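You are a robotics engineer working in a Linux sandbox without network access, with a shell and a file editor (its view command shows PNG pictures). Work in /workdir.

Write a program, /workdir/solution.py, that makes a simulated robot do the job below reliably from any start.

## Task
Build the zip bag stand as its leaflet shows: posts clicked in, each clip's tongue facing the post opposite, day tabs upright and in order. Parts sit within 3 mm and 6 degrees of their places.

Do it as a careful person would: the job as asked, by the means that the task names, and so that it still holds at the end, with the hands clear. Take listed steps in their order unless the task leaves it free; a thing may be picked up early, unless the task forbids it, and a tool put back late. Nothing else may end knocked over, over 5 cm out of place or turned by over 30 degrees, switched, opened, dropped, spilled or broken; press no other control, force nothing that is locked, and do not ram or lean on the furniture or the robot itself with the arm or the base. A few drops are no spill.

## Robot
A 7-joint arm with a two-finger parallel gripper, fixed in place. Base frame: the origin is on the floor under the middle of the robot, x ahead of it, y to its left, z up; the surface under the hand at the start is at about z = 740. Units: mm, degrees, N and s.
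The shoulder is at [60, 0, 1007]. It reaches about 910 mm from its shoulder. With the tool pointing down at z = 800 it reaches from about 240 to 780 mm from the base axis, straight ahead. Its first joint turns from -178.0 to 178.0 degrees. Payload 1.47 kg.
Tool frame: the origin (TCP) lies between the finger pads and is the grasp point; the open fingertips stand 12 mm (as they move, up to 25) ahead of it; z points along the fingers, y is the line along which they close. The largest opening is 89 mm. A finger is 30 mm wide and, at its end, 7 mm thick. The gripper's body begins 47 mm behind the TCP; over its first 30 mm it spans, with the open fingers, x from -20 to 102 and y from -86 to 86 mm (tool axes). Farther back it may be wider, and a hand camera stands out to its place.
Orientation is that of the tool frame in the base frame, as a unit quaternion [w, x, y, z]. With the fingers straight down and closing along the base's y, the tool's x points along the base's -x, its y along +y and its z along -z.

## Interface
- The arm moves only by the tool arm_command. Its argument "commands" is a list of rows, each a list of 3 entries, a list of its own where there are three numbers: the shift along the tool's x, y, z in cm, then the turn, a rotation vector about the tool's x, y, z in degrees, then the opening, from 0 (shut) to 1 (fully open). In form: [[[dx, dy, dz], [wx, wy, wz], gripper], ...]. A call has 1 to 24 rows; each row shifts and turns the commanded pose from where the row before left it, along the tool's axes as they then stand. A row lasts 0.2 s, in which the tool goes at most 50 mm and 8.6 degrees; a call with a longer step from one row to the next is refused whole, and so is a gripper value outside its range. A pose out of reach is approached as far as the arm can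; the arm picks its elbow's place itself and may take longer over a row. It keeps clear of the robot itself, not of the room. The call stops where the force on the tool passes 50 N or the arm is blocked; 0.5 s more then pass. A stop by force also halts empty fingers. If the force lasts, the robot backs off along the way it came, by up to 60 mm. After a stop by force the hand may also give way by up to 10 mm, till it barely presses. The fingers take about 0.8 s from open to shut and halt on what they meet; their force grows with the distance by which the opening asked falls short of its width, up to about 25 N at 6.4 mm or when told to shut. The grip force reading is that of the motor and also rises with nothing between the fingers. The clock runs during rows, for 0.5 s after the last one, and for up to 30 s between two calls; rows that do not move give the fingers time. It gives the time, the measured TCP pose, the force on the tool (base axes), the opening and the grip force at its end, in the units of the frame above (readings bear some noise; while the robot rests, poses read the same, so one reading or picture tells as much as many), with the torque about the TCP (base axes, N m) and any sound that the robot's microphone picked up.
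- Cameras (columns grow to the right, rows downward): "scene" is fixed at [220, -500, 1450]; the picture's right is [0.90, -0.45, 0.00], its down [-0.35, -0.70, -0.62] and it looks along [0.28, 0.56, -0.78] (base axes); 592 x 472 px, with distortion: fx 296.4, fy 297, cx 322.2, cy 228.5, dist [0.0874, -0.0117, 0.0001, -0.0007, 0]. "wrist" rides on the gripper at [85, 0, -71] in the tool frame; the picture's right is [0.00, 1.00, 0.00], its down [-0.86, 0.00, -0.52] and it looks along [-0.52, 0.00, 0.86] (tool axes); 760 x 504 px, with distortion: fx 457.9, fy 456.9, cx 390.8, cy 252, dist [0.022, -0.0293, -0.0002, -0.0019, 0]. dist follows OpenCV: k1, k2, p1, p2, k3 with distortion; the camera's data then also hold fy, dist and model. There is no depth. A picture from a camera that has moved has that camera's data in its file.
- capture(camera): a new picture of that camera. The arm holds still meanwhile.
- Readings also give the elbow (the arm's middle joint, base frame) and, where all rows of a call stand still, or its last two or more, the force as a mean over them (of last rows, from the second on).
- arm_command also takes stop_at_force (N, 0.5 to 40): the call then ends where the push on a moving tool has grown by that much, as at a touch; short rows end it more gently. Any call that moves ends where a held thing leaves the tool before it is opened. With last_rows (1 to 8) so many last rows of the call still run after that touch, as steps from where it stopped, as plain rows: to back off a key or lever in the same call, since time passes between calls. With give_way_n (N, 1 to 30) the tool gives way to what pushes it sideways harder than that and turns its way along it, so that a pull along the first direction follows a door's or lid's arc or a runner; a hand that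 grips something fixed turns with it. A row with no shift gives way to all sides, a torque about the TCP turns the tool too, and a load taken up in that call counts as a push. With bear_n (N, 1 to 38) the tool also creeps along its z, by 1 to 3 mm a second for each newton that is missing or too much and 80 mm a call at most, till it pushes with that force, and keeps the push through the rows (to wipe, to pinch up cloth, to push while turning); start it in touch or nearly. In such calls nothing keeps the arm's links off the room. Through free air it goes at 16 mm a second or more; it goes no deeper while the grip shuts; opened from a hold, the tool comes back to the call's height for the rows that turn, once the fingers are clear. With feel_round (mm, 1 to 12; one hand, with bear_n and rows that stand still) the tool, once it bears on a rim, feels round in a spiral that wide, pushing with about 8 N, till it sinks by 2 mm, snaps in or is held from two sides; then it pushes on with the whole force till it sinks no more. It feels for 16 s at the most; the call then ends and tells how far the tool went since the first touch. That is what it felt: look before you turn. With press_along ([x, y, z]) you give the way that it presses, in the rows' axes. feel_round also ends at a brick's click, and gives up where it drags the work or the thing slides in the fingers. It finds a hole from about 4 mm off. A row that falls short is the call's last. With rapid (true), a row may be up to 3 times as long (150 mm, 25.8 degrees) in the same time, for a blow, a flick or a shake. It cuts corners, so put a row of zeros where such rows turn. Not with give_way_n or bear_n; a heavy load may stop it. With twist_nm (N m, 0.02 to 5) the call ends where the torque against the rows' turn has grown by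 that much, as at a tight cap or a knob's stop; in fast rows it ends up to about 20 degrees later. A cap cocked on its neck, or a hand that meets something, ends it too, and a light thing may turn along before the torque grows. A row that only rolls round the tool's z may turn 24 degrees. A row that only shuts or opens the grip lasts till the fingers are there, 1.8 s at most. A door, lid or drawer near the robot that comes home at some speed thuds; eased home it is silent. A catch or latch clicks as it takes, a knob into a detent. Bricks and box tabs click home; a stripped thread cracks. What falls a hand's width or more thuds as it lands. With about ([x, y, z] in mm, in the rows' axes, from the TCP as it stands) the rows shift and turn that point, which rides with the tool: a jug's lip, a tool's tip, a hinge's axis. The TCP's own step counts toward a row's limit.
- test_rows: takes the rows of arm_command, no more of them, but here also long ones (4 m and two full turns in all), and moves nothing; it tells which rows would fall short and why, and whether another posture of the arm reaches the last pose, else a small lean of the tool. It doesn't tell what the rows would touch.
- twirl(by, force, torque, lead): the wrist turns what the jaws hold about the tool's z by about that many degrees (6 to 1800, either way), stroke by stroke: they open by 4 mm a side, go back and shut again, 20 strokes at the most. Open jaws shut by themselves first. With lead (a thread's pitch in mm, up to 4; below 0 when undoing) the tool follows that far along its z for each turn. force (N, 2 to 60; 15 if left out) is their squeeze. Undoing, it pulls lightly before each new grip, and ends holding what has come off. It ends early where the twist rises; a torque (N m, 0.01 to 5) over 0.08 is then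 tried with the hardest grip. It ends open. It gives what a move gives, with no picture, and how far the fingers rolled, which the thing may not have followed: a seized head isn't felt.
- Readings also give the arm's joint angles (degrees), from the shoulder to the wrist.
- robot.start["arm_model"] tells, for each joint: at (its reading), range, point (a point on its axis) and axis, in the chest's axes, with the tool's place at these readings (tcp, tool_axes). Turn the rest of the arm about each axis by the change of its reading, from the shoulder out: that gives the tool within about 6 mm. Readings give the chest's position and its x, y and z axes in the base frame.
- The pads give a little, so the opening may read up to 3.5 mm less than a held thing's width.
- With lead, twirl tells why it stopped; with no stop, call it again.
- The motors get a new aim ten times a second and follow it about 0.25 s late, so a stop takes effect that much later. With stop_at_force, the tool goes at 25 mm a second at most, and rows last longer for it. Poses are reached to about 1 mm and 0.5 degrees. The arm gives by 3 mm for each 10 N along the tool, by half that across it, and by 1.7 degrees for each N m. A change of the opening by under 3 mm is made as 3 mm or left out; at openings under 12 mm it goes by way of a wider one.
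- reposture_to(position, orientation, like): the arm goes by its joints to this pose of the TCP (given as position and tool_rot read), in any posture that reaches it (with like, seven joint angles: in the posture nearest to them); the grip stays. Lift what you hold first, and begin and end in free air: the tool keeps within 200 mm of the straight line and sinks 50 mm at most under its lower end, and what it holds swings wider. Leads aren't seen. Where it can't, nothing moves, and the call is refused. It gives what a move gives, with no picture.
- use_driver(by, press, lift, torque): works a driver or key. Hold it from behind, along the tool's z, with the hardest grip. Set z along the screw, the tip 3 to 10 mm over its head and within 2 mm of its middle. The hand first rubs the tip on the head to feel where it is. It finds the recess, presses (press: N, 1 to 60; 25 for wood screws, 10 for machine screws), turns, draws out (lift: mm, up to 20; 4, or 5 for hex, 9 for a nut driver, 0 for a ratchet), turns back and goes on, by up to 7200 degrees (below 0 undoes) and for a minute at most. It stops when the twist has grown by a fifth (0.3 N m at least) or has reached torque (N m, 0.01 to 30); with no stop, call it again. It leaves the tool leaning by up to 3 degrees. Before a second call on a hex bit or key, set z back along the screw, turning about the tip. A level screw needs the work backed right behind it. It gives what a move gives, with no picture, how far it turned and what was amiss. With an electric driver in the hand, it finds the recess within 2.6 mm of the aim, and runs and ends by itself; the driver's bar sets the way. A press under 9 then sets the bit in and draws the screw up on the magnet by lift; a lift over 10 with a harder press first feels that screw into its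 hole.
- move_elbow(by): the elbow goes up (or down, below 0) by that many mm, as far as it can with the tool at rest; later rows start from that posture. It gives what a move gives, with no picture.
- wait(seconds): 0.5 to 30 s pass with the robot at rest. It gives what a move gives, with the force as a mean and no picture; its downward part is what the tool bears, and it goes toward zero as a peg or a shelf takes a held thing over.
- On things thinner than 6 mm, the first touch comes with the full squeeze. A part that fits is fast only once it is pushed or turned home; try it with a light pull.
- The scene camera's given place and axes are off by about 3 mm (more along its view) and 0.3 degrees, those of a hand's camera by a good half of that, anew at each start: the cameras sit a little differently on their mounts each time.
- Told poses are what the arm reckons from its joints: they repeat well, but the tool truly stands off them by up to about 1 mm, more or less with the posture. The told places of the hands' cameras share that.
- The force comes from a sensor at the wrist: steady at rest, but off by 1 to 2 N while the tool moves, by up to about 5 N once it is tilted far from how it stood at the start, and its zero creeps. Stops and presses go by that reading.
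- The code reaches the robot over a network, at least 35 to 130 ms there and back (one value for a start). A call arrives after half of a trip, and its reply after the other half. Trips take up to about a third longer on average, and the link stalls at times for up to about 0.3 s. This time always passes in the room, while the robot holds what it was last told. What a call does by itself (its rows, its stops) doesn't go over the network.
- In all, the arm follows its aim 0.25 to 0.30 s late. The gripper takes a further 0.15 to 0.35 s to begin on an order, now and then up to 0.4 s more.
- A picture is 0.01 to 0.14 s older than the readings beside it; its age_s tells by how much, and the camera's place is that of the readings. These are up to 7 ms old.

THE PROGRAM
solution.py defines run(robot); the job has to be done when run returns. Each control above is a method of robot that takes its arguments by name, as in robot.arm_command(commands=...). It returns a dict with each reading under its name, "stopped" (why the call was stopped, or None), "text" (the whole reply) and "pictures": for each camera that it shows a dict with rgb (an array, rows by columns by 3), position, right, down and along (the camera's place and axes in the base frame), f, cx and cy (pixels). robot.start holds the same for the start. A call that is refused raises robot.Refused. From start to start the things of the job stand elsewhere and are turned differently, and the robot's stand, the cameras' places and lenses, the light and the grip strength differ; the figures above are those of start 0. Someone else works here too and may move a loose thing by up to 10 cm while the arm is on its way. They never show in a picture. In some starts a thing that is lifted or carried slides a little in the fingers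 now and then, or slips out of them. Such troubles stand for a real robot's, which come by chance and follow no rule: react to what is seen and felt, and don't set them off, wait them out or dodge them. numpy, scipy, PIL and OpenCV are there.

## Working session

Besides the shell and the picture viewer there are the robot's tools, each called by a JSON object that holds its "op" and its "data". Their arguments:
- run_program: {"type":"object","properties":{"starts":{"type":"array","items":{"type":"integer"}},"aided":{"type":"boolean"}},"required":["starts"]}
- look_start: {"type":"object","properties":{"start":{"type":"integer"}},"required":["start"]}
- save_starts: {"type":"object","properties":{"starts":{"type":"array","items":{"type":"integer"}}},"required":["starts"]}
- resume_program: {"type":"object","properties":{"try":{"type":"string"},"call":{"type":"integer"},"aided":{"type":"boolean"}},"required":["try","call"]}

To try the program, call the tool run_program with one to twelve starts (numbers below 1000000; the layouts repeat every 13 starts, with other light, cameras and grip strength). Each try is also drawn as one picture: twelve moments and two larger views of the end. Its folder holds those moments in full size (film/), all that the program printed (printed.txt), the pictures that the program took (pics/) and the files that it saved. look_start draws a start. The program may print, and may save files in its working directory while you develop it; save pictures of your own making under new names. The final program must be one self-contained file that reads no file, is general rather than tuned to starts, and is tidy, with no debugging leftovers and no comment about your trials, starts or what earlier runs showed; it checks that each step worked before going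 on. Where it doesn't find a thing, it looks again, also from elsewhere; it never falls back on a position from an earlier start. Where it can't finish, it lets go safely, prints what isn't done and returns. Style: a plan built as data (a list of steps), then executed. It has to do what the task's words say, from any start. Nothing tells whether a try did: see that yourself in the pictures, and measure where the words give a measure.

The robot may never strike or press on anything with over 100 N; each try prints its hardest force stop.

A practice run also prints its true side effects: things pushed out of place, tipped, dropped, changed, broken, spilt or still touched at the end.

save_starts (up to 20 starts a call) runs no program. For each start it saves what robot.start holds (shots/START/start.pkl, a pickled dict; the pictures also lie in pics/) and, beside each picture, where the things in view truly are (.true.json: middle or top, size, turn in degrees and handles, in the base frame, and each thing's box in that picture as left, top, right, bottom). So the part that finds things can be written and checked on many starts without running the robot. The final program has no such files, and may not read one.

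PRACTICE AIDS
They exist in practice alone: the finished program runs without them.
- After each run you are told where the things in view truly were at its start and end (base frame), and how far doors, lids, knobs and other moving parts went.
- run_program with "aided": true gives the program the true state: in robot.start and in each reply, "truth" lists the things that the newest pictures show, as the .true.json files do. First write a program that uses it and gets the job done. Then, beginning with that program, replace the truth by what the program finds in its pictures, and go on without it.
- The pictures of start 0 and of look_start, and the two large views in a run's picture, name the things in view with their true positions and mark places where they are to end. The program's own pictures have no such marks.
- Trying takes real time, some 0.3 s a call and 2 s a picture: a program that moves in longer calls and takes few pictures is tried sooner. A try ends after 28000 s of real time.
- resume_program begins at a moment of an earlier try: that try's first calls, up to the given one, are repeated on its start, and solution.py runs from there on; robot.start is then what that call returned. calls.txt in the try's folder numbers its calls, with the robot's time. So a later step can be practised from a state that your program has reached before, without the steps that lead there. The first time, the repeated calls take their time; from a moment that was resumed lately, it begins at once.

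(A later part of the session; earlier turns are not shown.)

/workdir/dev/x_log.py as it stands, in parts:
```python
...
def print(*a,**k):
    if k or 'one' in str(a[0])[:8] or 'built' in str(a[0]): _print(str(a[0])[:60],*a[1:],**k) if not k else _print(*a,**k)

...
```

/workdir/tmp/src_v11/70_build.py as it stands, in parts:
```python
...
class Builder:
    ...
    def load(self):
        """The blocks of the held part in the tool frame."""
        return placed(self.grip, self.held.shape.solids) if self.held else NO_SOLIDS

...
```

View /workdir/runs/035_start150/film.png

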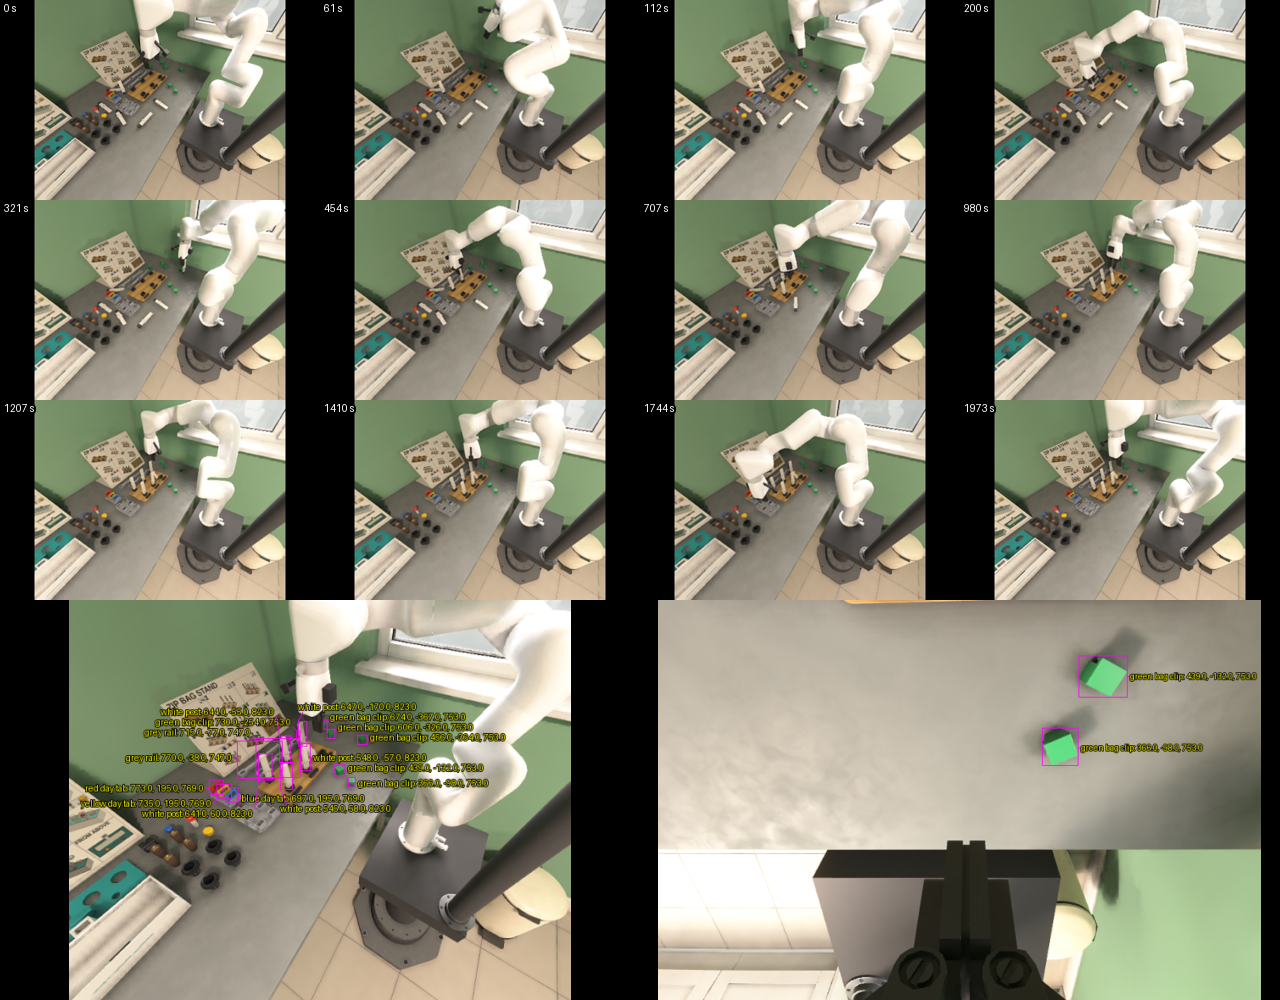

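View /workdir/runs/035_start152/film.png

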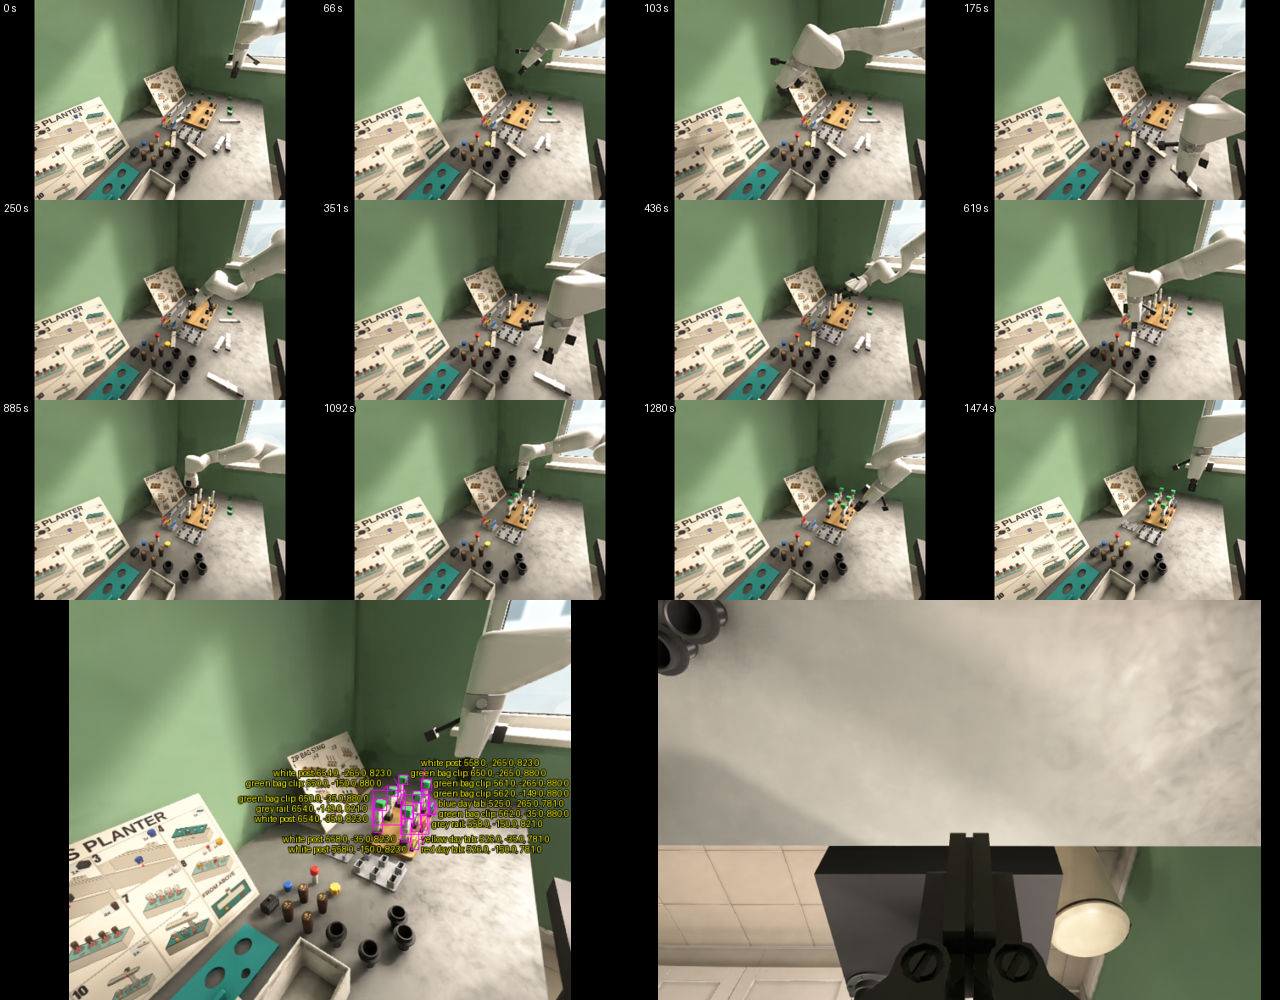

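View /workdir/runs/035_start146/film.png

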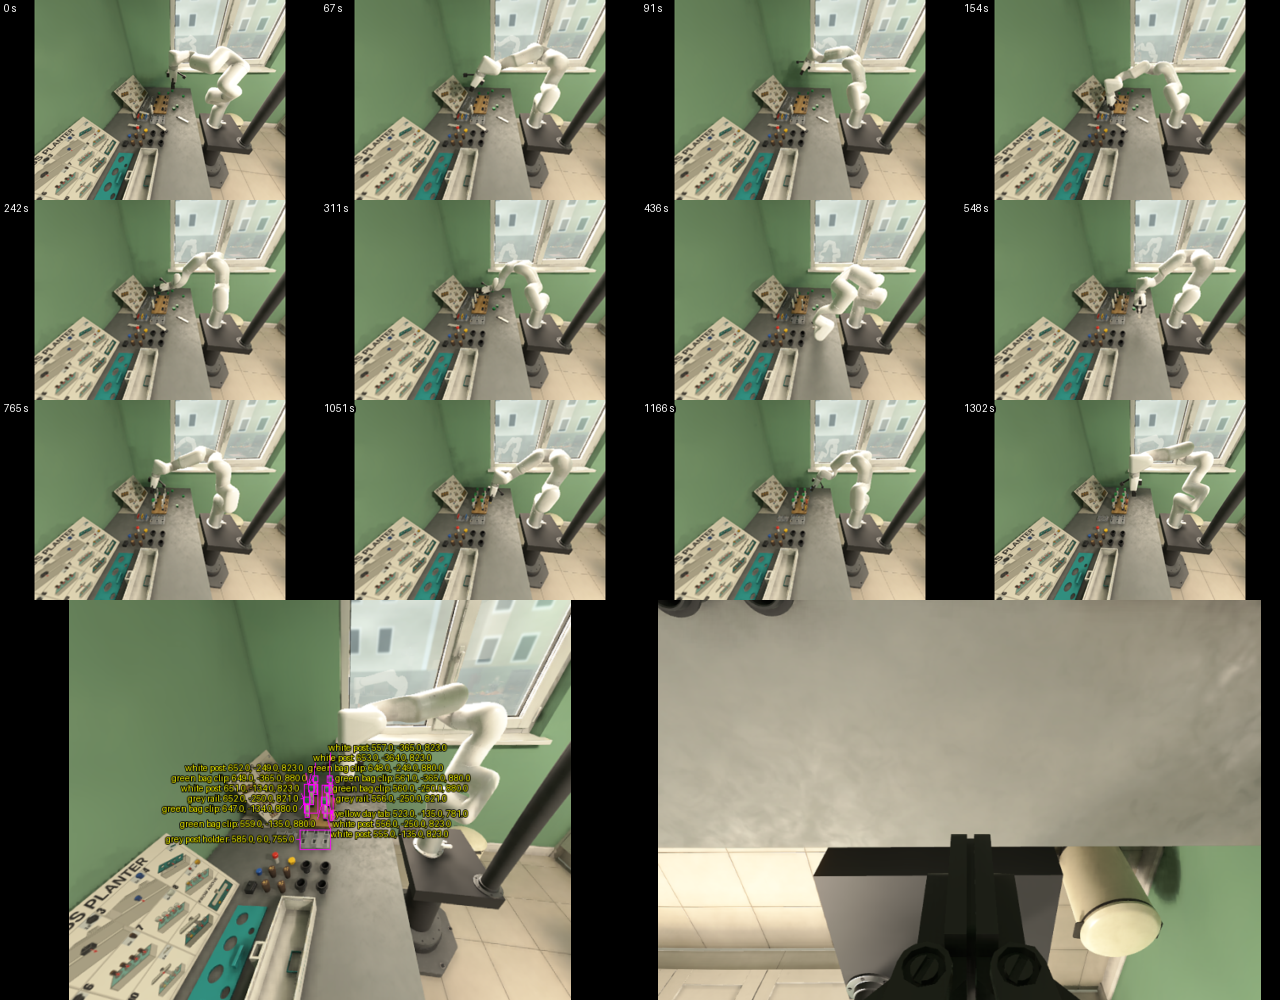

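```bash
cd /workdir; cat src/60_grasp.py
```

```text
# ---------------------------------------------------------------- grasps

HOVER, CLEARING = 70, 100
COSTLIEST, STEEPEST = 40, 0.72
DEPTHS = (5, 7.5, 10, 14, 21, 34, 48)
MISFITS = sorted(itertools.product((0, -15, 15, -30, 30), (0, -7, 7, -14, 14)),
                 key=lambda misfit: abs(misfit[0]) + 2 * abs(misfit[1]))
PINCHES = np.array([spin(Z, yaw) @ spin(X, 180) @ spin(Y, tilt) @ spin(X, roll)
                    for yaw, tilt, roll in grid(range(0, 360, 15), (0, -25, 25, -50, 50), (0, -18, 18))])
Grasp = namedtuple("Grasp", "thing pick hold goal width opening cost")


def lies_flat(shape, pose):
    """Whether a part lies so low that the fingertips have to touch what it lies on."""
    return shape in TABS and abs(pose[2, 1]) > 0.99


def holds(shape, pose, axis, width, fineness):
    """The tool's poses, in a part's frame, at which the pads hold the part across one of its axes.

    The part lies at the given pose. The middles of the pads' contacts and the holds' costs come with them.
    """
    closing, flat = np.eye(3)[axis], lies_flat(shape, pose)
    upward = (np.abs(pose[2, :3]) - closing).argmax()
    down = -np.eye(3)[upward] * np.sign(pose[2, upward])
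    level = frame(axes=np.array([np.cross(closing, down), closing, down]).T)
    solids, skin = placed(inverse(level), shape.solids), placed(inverse(level), shape.skin)
    face = grid(spaced(skin[:, 0].min(), skin[:, 0].max(), 1.5), [0], spaced(skin[:, 2].min(), skin[:, 2].max(), 1.5))
    inner, outer = (outside(face + (width / 2 + beyond) * Y, solids) for beyond in (-0.3, 0.3))
    face = face[(inner < 0) & (outer > 0)]
    offsets = np.linspace(face[:, 0].min() - 8, face[:, 0].max() + 8, 16 * fineness + 1)
    tilt, offset, depth = grid(np.linspace(-75, 75, 10 * fineness + 1), offsets, DEPTHS).T

    def tool():
        height = face[:, 2].min() + depth - 15 * np.abs(np.sin(np.radians(tilt)))
        return frame(np.c_[offset, 0 * offset, height]) @ spin(Y, tilt) @ frame(-fingertip(width) * Z)

    lowest = placed(pose @ level @ tool(), fingers(width)[:2].reshape(-1, 3))[..., 2].min(1)
    ground = max(TABLE, placed(pose, shape.corners)[:, 2].min()) + (0 if flat else 1.5)
    depth = depth - np.maximum(0, ground - lowest) / abs(pose[2, upward])
    tilt, offset, depth = np.unique(np.round(np.c_[tilt, offset, depth], 2), axis=0).T
    tools = tool()

    def between_pads(points, margin):
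        x, _, z = np.moveaxis(np.float32(placed(inverse(tools), points)), -1, 0)
        return (np.abs(x) < 15 + margin) & (z < fingertip(width) + margin) & (z > fingertip(width) - 36 - 4 * margin)

    touched = between_pads(face, 0)
    area = 1.5 ** 2 * touched.sum(1)
    contacts = touched @ face / np.maximum(1, touched.sum(1, keepdims=True))
    needed = 12 if flat else 70
    usable = (area > needed) & ~between_pads(skin[np.abs(skin[:, 1]) > width / 2 + 0.5], 3).any(1)
    lever = np.linalg.norm(contacts, axis=1) / (shape.radius + 15)
    costs = (1.85 * needed / (area + 1)) ** 2 + 2 * lever ** 2 + 1.5 * ((axis, width) != shape.grips[0])
    tools, contacts, costs = level @ tools[usable], placed(level, contacts[usable]), costs[usable]
    tools, contacts, costs = np.vstack([tools, tools @ HALF_TURN]), np.vstack([contacts, contacts]), np.r_[costs, costs]
    costs += (62 / np.linalg.norm(((tools @ CAMERA)[:, :3, 3] - contacts)[:, :2], axis=1)) ** 4
    centres, radii = hand_balls(width, 8)
    free = Obstacles(shape.skin, -np.inf).gap(placed(tools, centres), radii, 4) >= 4
    return tools[free], contacts[free], costs[free]


def lean(tools):
    """What it costs that the fingers do not point straight down."""
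    return (np.degrees(np.arccos(np.clip(-tools[..., 2, 2], -1, 1))) / 55) ** 4


def looks_down(tools):
    """Whether the hand camera shows what lies under the tool."""
    return (tools @ CAMERA)[..., 2, 2] < -0.47


def in_sight(tools, places, obstacles):
    """Whether the hand camera shows a part over its place, with nothing close in front of the lens."""
    eyes = (tools @ CAMERA)[:, :3, 3]
    sight = np.linspace(eyes, (eyes + places) / 2, 5, axis=1) + 30 * Z
    return looks_down(tools) & (obstacles.gap(sight, np.full(5, 15), 1) > 0)


def crowding(tools, width, *obstacles):
    """What it costs that the hand has little room; infinite where it has none. The fingers' ends need less."""
    (tips, tip_radii), (rest, rest_radii) = hand_balls(width, 0, 4), hand_balls(width, 4)
    room = np.min([some.gap(placed(tools, tips), tip_radii, 6) for some in obstacles], axis=0)
    fits = room > 0.3
    room[fits] = np.minimum(room[fits], obstacles[0].room(placed(tools[fits], rest), rest_radii, 12) / 2)
    return np.where(room > 0.3, ((6 - room) / 3) ** 2, np.inf)


def hazard(tools, width, hazards):
    """What it costs that the hand comes near things that it might knock over."""
    centres, radii = hand_balls(width)
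    return ((10 - hazards.gap(placed(tools, centres), radii, 10)) / 2.8) ** 2


def discredit(tools, failures, vicinity):
    """What it costs that a pose has failed before, or another in its vicinity."""
    return sum(4 * ((distance < 15) & (angle < 20)) + 1.5 * (distance < vicinity)
               for distance, angle in (apart(tools, failure) for failure in failures))


def way_up_is_free(tool, width, lift, obstacles):
    centres, radii = hand_balls(width)
    return obstacles.gap(placed(raised(tool, np.arange(6.0, lift + 6, 6)), centres), radii, 1).min() > 0.2


def placings(tools, width, goals, obstacles, kinematics):
    """What it costs to set a part at each of the goal poses: a table with a row for each hold."""
    puts = goals @ tools[:, None]
    spare = kinematics.spare(raised(puts, CLEARING))
    costs = np.where((puts[..., 2, 2] < -0.2) & (spare > 0), lean(puts) + np.maximum(0, 6 - spare), np.inf)
    for opening in (width + 10, width):
        costs[placed(puts, fingers(opening)[:4].reshape(-1, 3))[..., 2].min(-1) < TABLE + 1] = np.inf
        some = np.isfinite(costs)
        costs[some] += crowding(puts[some], opening, obstacles) / 2
    some = np.isfinite(costs)
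    costs[some] += 5 * ~in_sight(puts[some], goals[np.nonzero(some)[1], :3, 3], obstacles)
    return costs


def plan_grasp(thing, goals, world, arm, limit=COSTLIEST, fineness=1, tolls=0):
    """The cheapest grasp under the limit that takes a part to one of the goal poses, each of which has its toll.

    The fingers may meet the part a little askew and turn it as they shut. Each failure nearby makes room count more.
    """
    shape, pose, kinematics, best = thing.shape, thing.pose, arm.kinematics, None
    others, own = world.obstacles([thing]), Obstacles(thing.skin, TABLE)
    wariness = 1 + sum(apart(pose, failure)[0] < shape.radius + 30 for failure in world.failed_grasps)
    slack = 3 if lies_flat(shape, pose) else 0
    centres, radii = balls(shape.solids)
    free = others.tree.query(placed(pose, centres))[0] > radii + 2
    if shape in TABS and pose[2, 2] > 0.9:
        tolls = tolls + 3 * (goals[:, :3, 1] @ pose[:3, 1] < 0)
    for axis, width in shape.grips:
        if abs(pose[2, axis]) > STEEPEST:
            continue
        tools, contacts, hold_costs = holds(shape, pose, axis, width, fineness)
        table = hold_costs[:, None] + placings(tools, width, goals, others, kinematics) + tolls
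        some = (table < limit).any(1)
        tools, pivots, table = tools[some], frame(placed(pose, contacts[some])), table[some]
        costs = table.min(1, initial=np.inf)
        for (skew, roll), gap in itertools.product(MISFITS, (7, 3)):
            misfit = (skew / 15) ** 2 + abs(roll) / 5 + 1.5 * bool(skew) + bool(roll)
            opening = width / np.cos(np.radians(skew)) + np.tan(np.radians(np.abs([skew, roll]))) @ [36, 14] + 2 * gap
            if costs.min(initial=np.inf) + misfit > limit or opening > WIDEST:
                continue
            settled = pivots @ spin(Z, skew) @ spin(np.cross(pose[:3, axis], Z), roll) @ inverse(pivots) @ pose
            tips = np.vstack([fingers(width)[:2], fingers(opening)[:2]]).reshape(-1, 3)
            rise = np.maximum(0, TABLE + 1.3 - slack - placed(settled @ tools, tips)[..., 2].min(1))
            picks = raised(settled @ tools, rise)
            totals = costs + lean(picks) + rise / 3 + misfit + discredit(picks, world.failed_grasps, shape.radius + 10)
            some = np.nonzero((totals < limit) & (rise < 6) & kinematics.in_reach(raised(picks, HOVER)))[0]
            totals[some] += wariness * crowding(raised(picks[some], slack), opening, others, own)
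            some = some[totals[some] < limit]
            if skew or roll:
                some = some[others.gap(placed(settled[some], centres[free]), radii[free], 1) > 0]
            totals[some] += (crowding(raised(picks[some], slack), width, others) / 4
                             + hazard(picks[some], opening, world.hazards))
            for index in some[np.argsort(totals[some])][:12]:
                if totals[index] < limit and way_up_is_free(picks[index], opening, HOVER, others):
                    posture, strain = kinematics.column(picks[index], HOVER, others, arm.joints)
                    for goal in np.argsort(table[index])[:4]:
                        put = goals[goal] @ tools[index]
                        total = totals[index] + table[index, goal] - costs[index] + strain - 2
                        if total + 1 < limit and way_up_is_free(put, width + 10, CLEARING, others):
                            total += kinematics.column(put, CLEARING, others, posture)[1]
                            if total < limit:
                                hold = inverse(settled[index]) @ picks[index]
                                best = Grasp(thing, picks[index], hold, goals[goal], width, opening, total)
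                                limit = total - 0.2
    return best


def plan_pinch(thing, world, arm, limit):
    """The cheapest grasp under the limit that takes a part anyhow, for one that lies too askew for a proper hold.

    It has no goal, as it only serves to lay the part down in the open.
    """
    skin, others, reach = thing.skin, world.obstacles([thing]), fingertip(30)
    aims = frame(skin[np.linspace(0, len(skin) - 1, 40).astype(int)])
    tools = (aims[:, None] @ PINCHES @ frame((7 - reach) * Z)).reshape(-1, 4, 4)
    tools = tools[arm.kinematics.in_reach(raised(tools, HOVER))]
    points = placed(np.float32(inverse(tools)), np.float32(skin[::1 + len(skin) // 700]))
    between = (np.abs(points[..., 0]) < 15) & (points[..., 2] < reach)
    ends = [between * np.exp(np.clip(side - np.where(between, side, -99).max(1, keepdims=True), -20, 0))
            for side in (-points[..., 1], points[..., 1])]
    left, right = ((end[:, None] @ points)[:, 0] / (end.sum(1, keepdims=True) + 1e-9) for end in ends)
    widths, tools = (right - left)[:, 1] + 1, tools @ frame((left + right) / 2 * Y)
    skew = np.linalg.norm((right - left)[:, ::2], axis=1) / widths
    lever = np.linalg.norm(placed(tools, reach * Z[None])[:, 0] - thing.place, axis=1) / (thing.shape.radius + 15)
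    costs = (15 + widths / 12 + (3 * skew) ** 2 + 2 * lever ** 2 + lean(tools)
             + discredit(tools, world.failed_grasps, 0))
    sound = (np.maximum(left, right)[:, 2] < reach - 3) & (widths > thing.shape.thinnest - 1) & (widths < 70)
    openings = 4 * np.ceil(widths / 4) + 8
    for opening in np.unique(openings[sound]):
        some = np.nonzero(sound & (costs < limit) & (openings == opening))[0]
        sound[some] = placed(tools[some], fingers(opening)[:2].reshape(-1, 3))[..., 2].min(1) > TABLE + 1.5
        costs[some] += (crowding(tools[some], opening, others, Obstacles(skin, TABLE))
                        + hazard(tools[some], opening, world.hazards))
    for index in np.argsort(np.where(sound, costs, np.inf))[:40]:
        tool = tools[index]
        if sound[index] and costs[index] < limit and way_up_is_free(tool, openings[index], HOVER, others):
            total = costs[index] + arm.kinematics.column(tool, HOVER, others, arm.joints)[1]
            if total < limit:
                return Grasp(thing, tool, inverse(thing.pose) @ tool, None, widths[index], openings[index], total)
    return None


def level_shifts(distances):
    return np.vstack([distance * rotation(Z, np.arange(0.0, 360, 30))[:, 0] for distance in distances])


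# ---------------------------------------------------------------- nudges

Nudge = namedtuple("Nudge", "tool shift on_top place")
POKES = np.array([spin(Z, yaw) @ spin(X, 180) @ spin(Y, tilt) @ spin(X, roll)
                  @ frame((15 * np.sign(tilt), -7 * np.sign(roll), -fingertip(0)))
                  for yaw, tilt, roll in grid(range(0, 360, 30), (0, -25, 25, -45, 45, -60, 60), (0, -20, 20))])


def shoved(thing, point, shift):
    """The poses through which a part goes when a point on its side is pushed by a level shift."""
    poses, inertia = [thing.pose], dot(thing.shape.skin, thing.shape.skin).mean()
    for here, there in itertools.pairwise(np.linspace(point, point + shift, 13)):
        lever = (here - poses[-1][:3, 3]) * [1, 1, 0]
        turn = np.degrees(np.cross(lever, there - here)[2] / (lever @ lever + inertia))
        poses.append(frame(there) @ spin(Z, turn) @ frame(-here) @ poses[-1])
    return np.array(poses)


def pokes(thing, points, away):
    """The poses in which the shut fingers stand just clear of a part, backed off points on it by one of the shifts."""
    tools, (centres, radii) = (frame(points)[:, None] @ POKES).reshape(-1, 4, 4), hand_balls(0, 0, 8)
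    backed = frame(away)[:, None] @ tools
    clear = Obstacles(thing.skin, TABLE).gap(placed(backed, centres), radii, 2) >= 2
    return backed[clear.argmax(0), np.arange(len(tools))][clear.any(0)]


def ways_to_move(thing):
    """A part's paths when drawn along by its top or pushed at a side, each with the fingers' shift and first poses."""
    points, normals = placed(thing.pose, thing.shape.patches), turned(thing.pose, thing.shape.patch_normals)
    inner = cKDTree(thing.shape.edges).query(thing.shape.patches)[0] > 4.5
    tops, ground = points[inner & (normals[:, 2] > 0.7) & ~thing.shape.patch_dark], thing.solids[..., 2].min()
    if len(tops):
        tools = pokes(thing, tops[np.linspace(0, len(tops) - 1, 12).astype(int)], [3 * Z])
        for shift in level_shifts((25, 50, 80, 120)):
            yield frame(np.linspace(0 * shift, shift, 13)) @ thing.pose, shift, True, tools
    sides = np.nonzero((np.abs(normals[:, 2]) < 0.1) & (np.abs(points[:, 2] - ground - 9) < 3))[0]
    count = min(20, len(sides)) if abs(thing.pose[2, 2]) < 0.1 else 0
    for index in sides[np.linspace(0, len(sides) - 1, count).astype(int)]:
        point, away = np.r_[points[index, :2], ground + 3], unit(normals[index] * [1, 1, 0])
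        tools = pokes(thing, point[None], np.arange(3, 45, 3)[:, None] * away)
        for length in (25, 45, 65):
            yield shoved(thing, point, -length * away), -(length + 3) * away, False, tools


def plan_nudge(thing, world, arm, limit):
    """The cheapest way, under the limit, in which the shut fingers can move a part to where it is easy to take."""
    shape, kinematics, others, best = thing.shape, arm.kinematics, world.obstacles([thing]), None
    hollow, (centres, radii), options = world.obstacles([thing], hollow=True), balls(shape.solids, 4), []
    grips = [(width, holds(shape, thing.pose, axis, width, 1))
             for axis, width in shape.grips if abs(thing.pose[2, axis]) < STEEPEST]
    for path, shift, on_top, tools in ways_to_move(thing):
        spheres = placed(raised(path, 3), centres)
        gaps, place = hollow.gap(spheres, radii, 0.5), path[-1, :3, 3]
        if gaps.min() > gaps[0] - 1 and place[0] > 340:
            cost = COSTLIEST + np.linalg.norm(place[:2] - arm.HOME) / 25
            for width, (grip, _, hold_costs) in grips:
                picks = path[-1] @ grip
                spare = sum(kinematics.in_reach(raised(frame(further * unit(place * [1, 1, 0])) @ picks, HOVER))
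                            for further in (4, 14, 25))
                picks, costs = picks[spare > 0], (hold_costs + 1.5 * (3 - spare))[spare > 0]
                cost = (costs + lean(picks) + crowding(raised(picks, 2), width + 14, others)
                        + hazard(picks, width + 14, world.hazards)).min(initial=cost)
            nearness = 12 - world.hazards.gap(spheres, radii, 12)
            cost += (nearness.max() - nearness[0]) / 2 - np.linalg.norm(shift) / 100
            options.append((cost, shift, on_top, tools, place))
    for gain, shift, on_top, tools, place in sorted(options, key=lambda option: option[0])[:30]:
        tips = placed(tools, fingertip(0) * Z[None])[:, 0]
        offsets = np.linalg.norm((tips - thing.place)[:, :2], axis=1) / shape.radius
        totals = (gain + lean(tools) + 3 * np.abs(tools[:, 2, 1]) + (3 + 3 * offsets if on_top else 1)
                  + discredit(tools, world.failed_grasps, 0))
        ways = frame(np.linspace(0 * shift, shift, 7))[:, None] @ tools
        some = np.nonzero(kinematics.in_reach(raised(ways, HOVER)).all(0))[0]
        for way in ways:
            some = some[totals[some] < limit]
            totals[some] += (crowding(way[some], 0, others) + hazard(way[some], 0, world.hazards)) / 3
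        for index in some[np.argsort(totals[some])][:10]:
            ends, total = ways[[0, -1], index], totals[index]
            if total < limit and all(way_up_is_free(end, 0, HOVER, others) for end in ends):
                total += max(kinematics.column(end, HOVER, others, arm.joints)[1] for end in ends)
                if total < limit:
                    best, limit = Nudge(tools[index], shift, on_top, place), total - 0.5
    return best
```

```bash
cd /workdir; cat > dev/sheet.py <<'E'
import sys,glob,os,json,cv2,numpy as np
run=glob.glob(f'/workdir/runs/{sys.argv[1]}*')[0]
F=sorted(glob.glob(run+'/pics/*_wrist.png'),key=lambda f:int(os.path.basename(f).split('_')[0]))
if sys.argv[2]=='list':
    T=[l.split() for l in open(run+'/calls.txt')]; caps=[t for t in T if t[3]=='capture']
    print(len(F),len(caps))
    for n,f in enumerate(F):
        j=json.load(open(f[:-4]+'.json')); c=caps[n-(len(F)-len(caps))] if n>=len(F)-len(caps) else [0,0]
        if float(sys.argv[3])<=float(c[1])<=float(sys.argv[4]): print(n,c[0],c[1],np.round(j['position']),np.round(j['along'],2))
else:
    ims=[]
    for n in map(int,sys.argv[3:]):
        im=cv2.imread(F[n]); cv2.putText(im,str(n),(5,35),0,1.2,(0,0,255),3); ims.append(im)
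    c=2 if len(ims)<=4 else 3
    ims+= [ims[0]*0]*(-len(ims)%c)
    im=np.vstack([np.hstack(ims[k:k+c]) for k in range(0,len(ims),c)])
    if c==3: im=cv2.resize(im,None,fx=0.68,fy=0.68,interpolation=cv2.INTER_AREA)
    cv2.imwrite('/workdir/tmp/'+sys.argv[2]+'.png',im)
E
python3 dev/sheet.py 035_start152 list 560 850; python3 dev/sheet.py 035_start150 list 690 1100; python3 dev/sheet.py 035_start146 list 1270 1400; cat src/40_world.py
```

```text
201 200
90 314 572.9 [ 528.   89. 1169.] [-0.  0. -1.]
91 316 574.6 [ 530.  221. 1170.] [-0.  0. -1.]
92 318 575.6 [ 505.  218. 1170.] [ 0.04  0.11 -0.99]
93 321 579.0 [ 644.  311. 1170.] [-0. -0. -1.]
94 323 580.4 [ 622.  216. 1170.] [-0.  0. -1.]
95 325 581.7 [ 649.  112. 1171.] [-0.  0. -1.]
96 327 583.1 [ 728.   98. 1171.] [-0.  0. -1.]
97 329 584.2 [ 756.  208. 1170.] [-0. -0. -1.]
98 331 585.4 [ 722.  321. 1171.] [-0. -0. -1.]
99 341 641.0 [ 523.  114. 1170.] [-0.    0.01 -1.  ]
100 343 642.5 [ 534.  226. 1170.] [-0. -0. -1.]
101 345 643.6 [ 486.  230. 1170.] [ 0.03  0.11 -0.99]
102 348 646.3 [ 643.  339. 1170.] [-0.  0. -1.]
103 350 647.5 [ 650.  216. 1170.] [ 0.    0.01 -1.  ]
104 352 648.6 [ 631.  116. 1171.] [ 0.  0. -1.]
105 354 650.2 [ 754.   97. 1170.] [ 0.  0. -1.]
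106 356 651.4 [ 735.  240. 1171.] [-0.  0. -1.]
107 358 652.5 [ 720.  347. 1170.] [-0.  0. -1.]
108 360 658.0 [518. 176. 967.] [ 0.47  0.18 -0.86]
109 363 660.9 [658.  96. 968.] [-0.09  0.49 -0.87]
110 365 663.2 [761. 219. 968.] [-0.5  -0.   -0.87]
111 367 665.6 [657. 342. 967.] [-0.09 -0.49 -0.87]
112 369 668.0 [518. 261. 967.] [ 0.47 -0.17 -0.87]
113 371 669.9 [ 556.  357. 1028.] [ 0.25 -0.43 -0.87]
114 373 672.3 [ 758.  322. 1028.] [-0.38 -0.32 -0.87]
115 375 674.5 [ 758.  116. 1028.] [-0.38  0.32 -0.87]
116 377 677.0 [ 555.   80. 1028.] [ 0.25  0.43 -0.87]
117 388 735.5 [ 428.  124. 1169.] [-0.01 -0.   -1.  ]
118 390 736.7 [ 410.  214. 1170.] [-0. -0. -1.]
119 392 737.7 [ 421.  185. 1170.] [-0.01  0.17 -0.99]
120 394 740.0 [ 497.  236. 1170.] [ 0.03  0.11 -0.99]
121 396 741.2 [ 555.  201. 1170.] [-0.01  0.   -1.  ]
122 398 742.8 [ 550.   89. 1170.] [ 0. -0. -1.]
123 400 744.2 [ 633.  105. 1170.] [-0.  0. -1.]
124 402 745.5 [ 637.  240. 1170.] [-0. -0. -1.]
125 404 746.6 [ 651.  320. 1170.] [-0.01  0.   -1.  ]
126 406 753.7 [405. 178. 966.] [ 0.47  0.17 -0.87]
127 409 760.3 [544.  97. 967.] [-0.09  0.49 -0.87]
128 411 762.7 [648. 219. 966.] [-0.5   0.   -0.86]
129 413 765.1 [545. 343. 967.] [-0.09 -0.49 -0.87]
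130 415 767.5 [406. 263. 967.] [ 0.47 -0.18 -0.87]
131 417 769.3 [ 443.  359. 1028.] [ 0.25 -0.43 -0.87]
132 419 771.6 [ 646.  323. 1027.] [-0.39 -0.32 -0.86]
133 421 774.0 [ 646.  116. 1028.] [-0.38  0.32 -0.87]
134 423 776.5 [ 443.   81. 1027.] [ 0.25  0.43 -0.87]
135 426 798.8 [547. 177. 955.] [ 0.05 -0.09 -0.99]
136 434 814.0 [547. 189. 958.] [ 0.05 -0.1  -0.99]
137 444 833.3 [380.  -7. 916.] [-0.   -0.12 -0.99]
138 449 840.7 [379.  85. 945.] [ 0.   -0.52 -0.86]
472 471
105 356 692.3 [452. -40. 965.] [-0.09  0.49 -0.87]
106 358 694.7 [556.  83. 965.] [-0.5  -0.   -0.87]
107 360 697.1 [452. 206. 965.] [-0.09 -0.49 -0.87]
108 362 699.6 [312. 125. 965.] [ 0.47 -0.17 -0.87]
109 364 702.3 [ 350.  221. 1027.] [ 0.25 -0.43 -0.87]
110 366 704.6 [ 553.  186. 1026.] [-0.38 -0.32 -0.87]
111 368 706.9 [ 553.  -21. 1026.] [-0.38  0.32 -0.87]
112 370 709.8 [ 349.  -56. 1026.] [ 0.25  0.43 -0.87]
113 372 715.1 [ 438.  -61. 1169.] [-0. -0. -1.]
114 374 716.5 [ 448.   49. 1169.] [-0. -0. -1.]
115 376 717.9 [ 425.  153. 1170.] [-0. -0. -1.]
116 378 719.7 [ 556.  162. 1169.] [-0. -0. -1.]
117 380 721.5 [ 563.   40. 1170.] [-0.  0. -1.]
118 382 723.2 [ 544.  -60. 1170.] [ 0. -0. -1.]
119 384 725.5 [ 666.  -80. 1169.] [-0.01 -0.   -1.  ]
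120 386 727.0 [ 646.   66. 1169.] [-0. -0. -1.]
121 388 729.1 [ 630.  170. 1170.] [-0. -0. -1.]
122 393 745.1 [505. -21. 882.] [-0.44  0.61 -0.66]
123 399 758.1 [504. -20. 883.] [-0.43  0.61 -0.67]
124 410 781.2 [448. 259. 960.] [-0.7  -0.   -0.72]
125 416 791.7 [287. 258. 986.] [ 0.52  0.   -0.86]
126 422 804.7 [288. 260. 988.] [ 0.51  0.   -0.86]
127 429 816.6 [ 428.  165. 1170.] [-0.   -0.01 -1.  ]
128 431 817.7 [ 414.  216. 1170.] [-0.    0.04 -1.  ]
129 433 818.8 [ 422.  207. 1170.] [-0.01  0.19 -0.98]
130 435 820.0 [ 483.  208. 1169.] [ 0.04  0.19 -0.98]
131 437 821.4 [ 555.  244. 1169.] [-0. -0. -1.]
132 439 823.4 [ 552.  132. 1170.] [-0. -0. -1.]
133 441 825.5 [ 633.  146. 1170.] [-0. -0. -1.]
134 443 826.7 [ 638.  281. 1170.] [-0. -0. -1.]
135 445 828.0 [ 650.  362. 1169.] [-0. -0. -1.]
136 449 839.0 [280. -54. 972.] [ 0.47  0.17 -0.87]
137 451 844.4 [ 420. -134.  971.] [-0.09  0.49 -0.87]
138 453 846.8 [523. -10. 971.] [-0.5  -0.   -0.87]
139 455 849.1 [419. 113. 971.] [-0.09 -0.49 -0.86]
140 457 851.0 [280.  31. 971.] [ 0.47 -0.17 -0.87]
141 459 852.7 [ 317.  128. 1032.] [ 0.25 -0.43 -0.87]
142 461 854.7 [ 520.   92. 1033.] [-0.38 -0.32 -0.87]
143 463 857.0 [ 520. -114. 1032.] [-0.38  0.32 -0.87]
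144 467 863.1 [ 318. -150. 1032.] [ 0.25  0.43 -0.87]
145 472 879.5 [ 422.   -9. 1170.] [-0. -0. -1.]
146 474 880.8 [ 449.   86. 1170.] [-0. -0. -1.]
147 476 882.2 [ 425.  217. 1170.] [-0. -0. -1.]
148 478 884.5 [ 527.  182. 1170.] [-0. -0. -1.]
149 480 885.7 [ 552.   99. 1170.] [-0. -0. -1.]
150 482 887.2 [ 543.   -4. 1169.] [-0. -0. -1.]
151 484 889.2 [ 657.  -14. 1170.] [-0.  0. -1.]
152 486 890.5 [ 654.   75. 1169.] [-0. -0. -1.]
153 488 892.6 [ 624.  201. 1170.] [-0.  0. -1.]
154 494 916.1 [360. -39. 952.] [ 0.42  0.32 -0.85]
155 500 929.1 [359. -39. 953.] [ 0.42  0.32 -0.85]
156 506 941.4 [ 552. -185.  896.] [-0.03  0.86 -0.51]
157 514 953.7 [ 552. -186.  896.] [-0.02  0.87 -0.5 ]
158 520 985.1 [653.  18. 881.] [ 0.57  0.49 -0.66]
159 526 998.0 [653.  17. 880.] [ 0.57  0.49 -0.66]
160 535 1017.6 [ 494. -147. 1170.] [-0. -0. -1.]
161 539 1026.9 [ 480.   -4. 1170.] [-0.  0. -1.]
162 541 1028.5 [ 487.   91. 1170.] [ 0. -0. -1.]
163 543 1030.4 [ 582.   88. 1170.] [-0. -0. -1.]
164 545 1032.0 [ 596.  -41. 1170.] [-0.01 -0.   -1.  ]
165 547 1034.0 [ 616. -129. 1169.] [-0. -0. -1.]
166 549 1036.0 [ 683. -121. 1170.] [-0.01 -0.   -1.  ]
167 551 1037.5 [ 726.  -18. 1169.] [-0.01 -0.   -1.  ]
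168 553 1038.7 [ 697.   74. 1170.] [-0. -0. -1.]
169 555 1048.7 [ 440. -125. 1095.] [ 0.47  0.17 -0.87]
170 557 1051.2 [ 580. -205. 1095.] [-0.09  0.49 -0.87]
171 559 1053.6 [ 683.  -83. 1094.] [-0.5   0.   -0.86]
172 561 1056.0 [ 580.   41. 1094.] [-0.09 -0.49 -0.87]
173 564 1059.6 [ 440.  -39. 1095.] [ 0.47 -0.17 -0.87]
174 566 1062.0 [ 478.   57. 1155.] [ 0.25 -0.44 -0.87]
175 568 1064.4 [ 680.   21. 1156.] [-0.38 -0.32 -0.87]
176 570 1066.8 [ 680. -185. 1156.] [-0.38  0.32 -0.87]
177 572 1069.2 [ 478. -220. 1156.] [ 0.25  0.43 -0.87]
178 574 1073.1 [ 731. -248.  970.] [-0.09  0.49 -0.87]
179 576 1075.5 [ 835. -125.  971.] [-0.5  -0.   -0.87]
180 578 1078.0 [732.  -2. 971.] [-0.09 -0.49 -0.87]
181 580 1079.7 [ 630.   14. 1032.] [ 0.25 -0.44 -0.86]
182 582 1085.0 [ 630. -263. 1032.] [ 0.25  0.43 -0.87]
183 584 1088.3 [ 711. -123.  964.] [-0.09  0.49 -0.87]
184 586 1090.7 [815.  -1. 965.] [-0.5  -0.   -0.86]
185 588 1093.2 [711. 122. 964.] [-0.08 -0.49 -0.87]
186 591 1095.7 [ 608.  138. 1025.] [ 0.25 -0.44 -0.86]
187 593 1098.2 [ 812.  102. 1025.] [-0.38 -0.32 -0.87]
134 133
128 636 1272.1 [ 404. -254.  848.] [ 0.87  0.03 -0.5 ]
129 641 1282.0 [ 413. -315. 1140.] [ 0.47  0.17 -0.87]
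130 643 1283.8 [ 512. -423. 1140.] [ 0.21  0.46 -0.86]
131 645 1287.8 [ 688.  -85. 1140.] [-0.25 -0.43 -0.86]
132 647 1290.6 [ 512.  -78. 1141.] [ 0.21 -0.45 -0.87]
133 650 1295.2 [ 413. -186. 1141.] [ 0.47 -0.17 -0.87]


# ---------------------------------------------------------------- what is known of the table

KIT = {BASE: 1, RACK: 1, RAIL: 2, POST: 6, CLIP: 6, MON: 1, TUE: 1, WED: 1, HOLDER: 1}
USUAL_RESTS = {POST: [(0, 0), (1, 0), (1, 8), (2, 0)], **{tab: [(0, 6), (1, 0), (1, 18)] for tab in TABS}}
WORKSPACE = np.array([[200.0, -800.0], [1100.0, 700.0]])
MAST = np.array([-100.0, 170.0])
ROBOT_BODY = np.array([(x + radius * np.cos(a), y + radius * np.sin(a), z)
                       for x, y, radius, top in ((60, 0, 95, 1080), (*MAST, 70, 1560))
                       for a, z in grid(np.arange(0, 6.2, 0.2), range(740, top, 20))])


class Thing:
    """One of the kit's things. Once it is built in, seat is its pose in the base's frame."""

    def __init__(self, shape, pose):
        self.shape, self.pose, self.seat = shape, pose, None

    @property
    def place(self):
        return self.pose[:3, 3]

    @property
    def solids(self):
        return placed(self.pose, self.shape.solids)

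    @property
    def skin(self):
        return placed(self.pose, self.shape.skin)


class Assembly:
    """The base with the parts that are built in, as one shape to fit."""

    def __init__(self, parts):
        members = [(BASE, SAME)] + [(part.shape, part.seat) for part in parts]
        for name, carry in (("solids", placed), ("edges", placed), ("tangents", turned), ("sides", turned)):
            setattr(self, name, np.vstack([carry(seat, getattr(shape, name)) for shape, seat in members]))
        self.marked = np.concatenate([shape.marked for shape, _ in members])


class Obstacles:
    """Points to keep clear of, above a floor."""

    def __init__(self, points, floor):
        self.tree, self.floor = cKDTree(points, balanced_tree=False, compact_nodes=False), floor

    def gap(self, centres, radii, enough):
        """The least gap between each set of spheres and the points, up to the gap that is enough."""
        gaps = np.full(centres.shape[:-1], float(enough))
        for radius in np.unique(radii):
            some = radii == radius
            gaps[..., some] = self.tree.query(centres[..., some, :], distance_upper_bound=radius + enough)[0] - radius
        return gaps.min(-1, initial=enough)

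    def room(self, centres, radii, enough):
        """The same, with the floor counted in."""
        return np.minimum(self.gap(centres, radii, enough), (centres[..., 2] - radii).min(-1) - self.floor)


def within(points, area):
    return ((points[..., :2] >= area[0]) & (points[..., :2] <= area[1])).all(-1)


def around(place):
    return place[:2] + [[-165], [165]]


def views_of(pose, views, count=8):
    framing = [view for view in views if view.frames(pose[:3, 3], 15)]
    return sorted(framing or views, key=lambda view: np.linalg.norm(view.eye - pose[:3, 3]))[:count]


def overlap(shape, pose, thing, depth):
    """The share of a shape's surface that would lie that deep within another thing."""
    return (outside(placed(inverse(thing.pose) @ pose, shape.skin[::5]), thing.shape.solids) < -depth).mean()


def filled_down(points):
    """The points, and more that fill the room beneath them."""
    tops = np.unique(np.round(points / [4, 4, 12]), axis=0) * [4, 4, 12]
    beneath = np.unique(np.vstack([tops - depth * Z for depth in range(12, 300, 12)]), axis=0)
    return np.vstack([points, beneath[beneath[:, 2] > TABLE]])


class World:
    """The kit's things, the walls, and the edges of all else: as clutter now, and as scenery at the first look."""

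    def __init__(self):
        self.things, self.failed_grasps, self.floor = [], [], TABLE + 160
        self.scenery = self.walls = np.zeros((0, 3))
        self.set_clutter(np.zeros((0, 3)))

    def set_clutter(self, points):
        """The room beneath the clutter's edges counts as filled, and what is tall enough to topple as a hazard."""
        self.clutter, self.bulk = points, filled_down(points)
        self.hazards = Obstacles(filled_down(points[points[:, 2] > TABLE + 16]), TABLE)

    def all(self, shape):
        return [thing for thing in self.things if thing.shape is shape]

    @property
    def base(self):
        return self.all(BASE)[0]

    @property
    def built(self):
        return [thing for thing in self.things if thing.seat is not None]

    def loose(self, shape):
        return [thing for thing in self.all(shape) if thing.seat is None]

    @property
    def lacking(self):
        return [shape for shape, count in KIT.items() if shape.grips and len(self.all(shape)) < count]

    def gap_to_base(self, thing):
        """How far a thing lies beside the base; zero if it lies on it."""
        return outside(placed(inverse(self.base.pose), thing.skin) * [1, 1, 0], BASE.solids[:1]).min()

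    def move_base(self, pose):
        self.base.pose = pose
        for part in self.built:
            part.pose = pose @ part.seat

    def solids(self, near, without=()):
        """The blocks of the things that might hide a pose from the camera."""
        return np.vstack([NO_SOLIDS] + [thing.solids for thing in self.things if thing not in without
                                        and np.linalg.norm(thing.place - near[:3, 3]) < thing.shape.radius + 170])

    def obstacles(self, without=(), hollow=False):
        """All that stands in the way; if it is to be hollow, with nothing but the edges of the clutter."""
        skins = [thing.skin for thing in self.things if thing not in without]
        return Obstacles(np.vstack([ROBOT_BODY, self.walls, self.clutter if hollow else self.bulk, *skins]), self.floor)

    def map_walls(self, views):
        """Fences the table off where the green wall or the unseen begins.

        The fence stands further in at the height of sills, and it runs on past the robot.
        """
        sheet = Sheet(views, TABLE, WORKSPACE, step=5)
        greenness = (sheet.rgb[..., 1] - sheet.rgb[..., ::2].max(2)) / (sheet.rgb.mean(2) + 5)
        green = ndimage.binary_opening(greenness > np.median(greenness[sheet.weight > 0]) + 0.13, np.ones((3, 3)))
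        patches, count = ndimage.label(green)
        wall = green & (np.bincount(patches.ravel(), minlength=count + 1)[patches] > 300)
        regions, _ = ndimage.label((sheet.weight > 0) & ~wall)
        table = ndimage.binary_fill_holes(regions == np.bincount(regions[regions > 0]).argmax())
        inset = ndimage.distance_transform_edt(table | (np.arange(table.shape[1]) < 24) & table[:, 24:25]) * sheet.step
        fence = []
        for distance, heights in ((0, range(740, 980, 20)), (40, range(980, 1400, 20))):
            rows, columns = np.nonzero((inset > distance) & (inset <= distance + sheet.step))
            line = sheet.low + np.c_[columns, rows][::2] * sheet.step
            fence += [np.c_[line, np.full(len(line), height)] for height in heights]
        fence = np.vstack(fence)
        ends = fence[fence[:, 0] < WORKSPACE[0, 0] + 12]
        self.walls = np.vstack([fence] + [ends - back * X for back in range(20, 500, 20)])

    def recognise(self, shape, pose, views, without=(), spread=RESTING, loyalty=0.0):
        """Fits a shape near a pose, each way round that it might lie; the other ways must be better by the loyalty.

        Ways that tip the thing over must be better still, unless it may lie anyhow. The match's support
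        is zero where the colours deny it.
        """
        views, others = views_of(pose, views), self.solids(pose, without)
        guesses = pose @ shape.doubles
        if shape is POST and abs(pose[2, 2]) < 0.1:
            guesses[1] = moved(pose, np.r_[0, 0, 0, 180 * Z])
        best = Match(pose, 0.0)
        for index, guess in enumerate(guesses):
            match = fit(shape, guess, views, others, spread)
            if match.support < 0.3 and index == 0:
                break
            tipped = spread is not ANYHOW and abs(guess[2, 2] - pose[2, 2]) > 0.5
            merit = match.support - loyalty * bool(index) - 0.1 * tipped
            if merit > max(0.4, best.support):
                share, dimness = colouring(shape, match.pose, views, others, 1 if loyalty else 0.25)
                merit -= 2 * np.nan_to_num(np.clip(dimness - 0.8, 0, 0.2)) * (shape is POST)
                if share > (0.3 if shape.tint in HUES else 0.6) and merit > best.support:
                    best = Match(match.pose, merit)
        return best

    def admit(self, shape, poses, views, least=0.52, **manner):
        """Takes in the best of the poses that the views confirm, till the kit's number is reached."""
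        matches = [self.recognise(shape, pose, views, **manner) for pose in poses]
        for match in sorted(matches, key=lambda match: -match.support):
            if match.support > (least if shape.grips else 0.42) and len(self.all(shape)) < KIT[shape]:
                if (all(overlap(shape, match.pose, thing, -0.7) < 0.3 for thing in self.all(shape))
                        and overlap(shape, match.pose, self.base, 1.5) < 0.35):
                    self.things.append(Thing(shape, match.pose))

    def find_base(self, views, area):
        """Finds the base anew, with all that is built on it."""
        poses = [thing.pose for thing in self.all(BASE)] + proposals(BASE, raised(SAME, TABLE), views, area, 4)
        assembly = Assembly(self.built)
        matches = [fit(assembly, pose @ turn, views_of(pose, views, 12), spread=LEVEL, reaches=(7, 4, 2.5, 2))
                   for pose in poses for turn in BASE.doubles]
        best = max(matches, key=lambda match: match.support, default=Match(SAME, 0))
        if best.support > 0.4:
            self.things += [] if self.all(BASE) else [Thing(BASE, best.pose)]
            self.move_base(best.pose)
        return best.support > 0.4

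    def find_parts(self, views, area, carried=None, least=0.52):
        """Replaces the loose things known in an area by those that the views show with the least support."""
        earlier = [thing for thing in self.things if thing.seat is None and thing.shape is not BASE
                   and thing is not carried and within(thing.place, area)]
        self.things = [thing for thing in self.things if thing not in earlier]
        wider = np.clip(area + [[-100], [100]], *WORKSPACE)
        for shape, count in KIT.items():
            self.admit(shape, [thing.pose for thing in earlier if thing.shape is shape], views, loyalty=0.08)
            for rest, height in USUAL_RESTS.get(shape, [(0, 0)]):
                if len(self.all(shape)) < count:
                    taken = np.vstack([NO_SOLIDS] + [thing.solids for thing in self.all(shape) if thing is not carried])
                    lying = raised(shape.rests[rest], TABLE + height)
                    poses = proposals(shape, lying, views, wider, 2 * count + 4, taken)
                    self.admit(shape, poses, views, least)

    def find_clutter(self, cloud, area, carried=None):
        """Replaces the clutter known in an area by what an edge cloud shows."""
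        cloud = cloud[within(cloud, area) & (cloud[:, 2] > TABLE + 8)]
        cloud = self.foreign(np.vstack([self.clutter[~within(self.clutter, area)], cloud]), carried)
        self.set_clutter(cloud[cKDTree(cloud).query_ball_point(cloud, 12, return_length=True) >= 14])
        self.floor = TABLE

    def unexplained(self, cloud):
        """The points above the table that belong neither to the kit's known things nor to the scenery."""
        cloud = cloud[cloud[:, 2] > TABLE + 2]
        cloud = cloud[cKDTree(self.scenery).query(cloud, distance_upper_bound=7)[0] > 6]
        return cloud[outside(cloud, np.vstack([thing.solids for thing in self.things])) > 2]

    def suspects(self, cloud, views):
        """The places at which most unexplained points gather that stand out well and have a lacking part's tint."""
        cloud = self.unexplained(cloud)
        cloud = cloud[outside(cloud - 4 * Z, np.vstack([thing.solids for thing in self.things])) > 2]
        if len(cloud) and self.lacking:
            cloud = cloud[sum(tint_share(cloud, shape.tint, views) for shape in self.lacking) > 0.6]
        while len(cloud):
            crowd = cloud[max(cKDTree(cloud).query_ball_point(cloud, 30), key=len)]
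            if len(crowd) < 8:
                break
            yield crowd.mean(0)
            cloud = cloud[np.linalg.norm(cloud - crowd.mean(0), axis=1) > 70]

    def find_stray(self, views, place, doubted=None):
        """Seeks the parts that are lacking around a place, however they may lie; a doubted part is sought anew."""
        self.things = [thing for thing in self.things if thing is not doubted]
        cloud = self.unexplained(edge_cloud(views))
        for shape in self.lacking:
            near = cloud[np.linalg.norm(cloud - place, axis=1) < 1.6 * shape.radius + 20]
            poses = [doubted.pose] if doubted and doubted.shape is shape else []
            self.admit(shape, poses + (strays(shape, near, 4) if len(near) > 20 else []), views, spread=ANYHOW)
            for tab in self.all(shape) if shape in TABS else []:
                self.read_lettering(tab, views)
        self.set_clutter(self.foreign(self.clutter))

    def read_lettering(self, tab, views):
        """Turns a tab's pose about its face till the lettering lies where the views show it."""
        poses, others = tab.pose @ spin(Y, np.arange(0.0, 360, 90)), self.solids(tab.pose, [tab])
        dimness = np.nan_to_num([colouring(tab.shape, pose, views, others)[1] for pose in poses], nan=1)
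        tab.pose = poses[(dimness - 0.08 * poses[:, 2, 2]).argmin()]

    def foreign(self, points, carried=None):
        """The points that belong to none of the kit's things."""
        for thing in self.things:
            if thing is not carried and len(points):
                skin = thing.skin
                distances = cKDTree(skin[:, :2]).query(points[:, :2], distance_upper_bound=7)[0]
                points = points[(distances > 6) | ((points[:, 2] > skin[:, 2].max() + 9) & (thing.shape is not BASE))]
        return points
```

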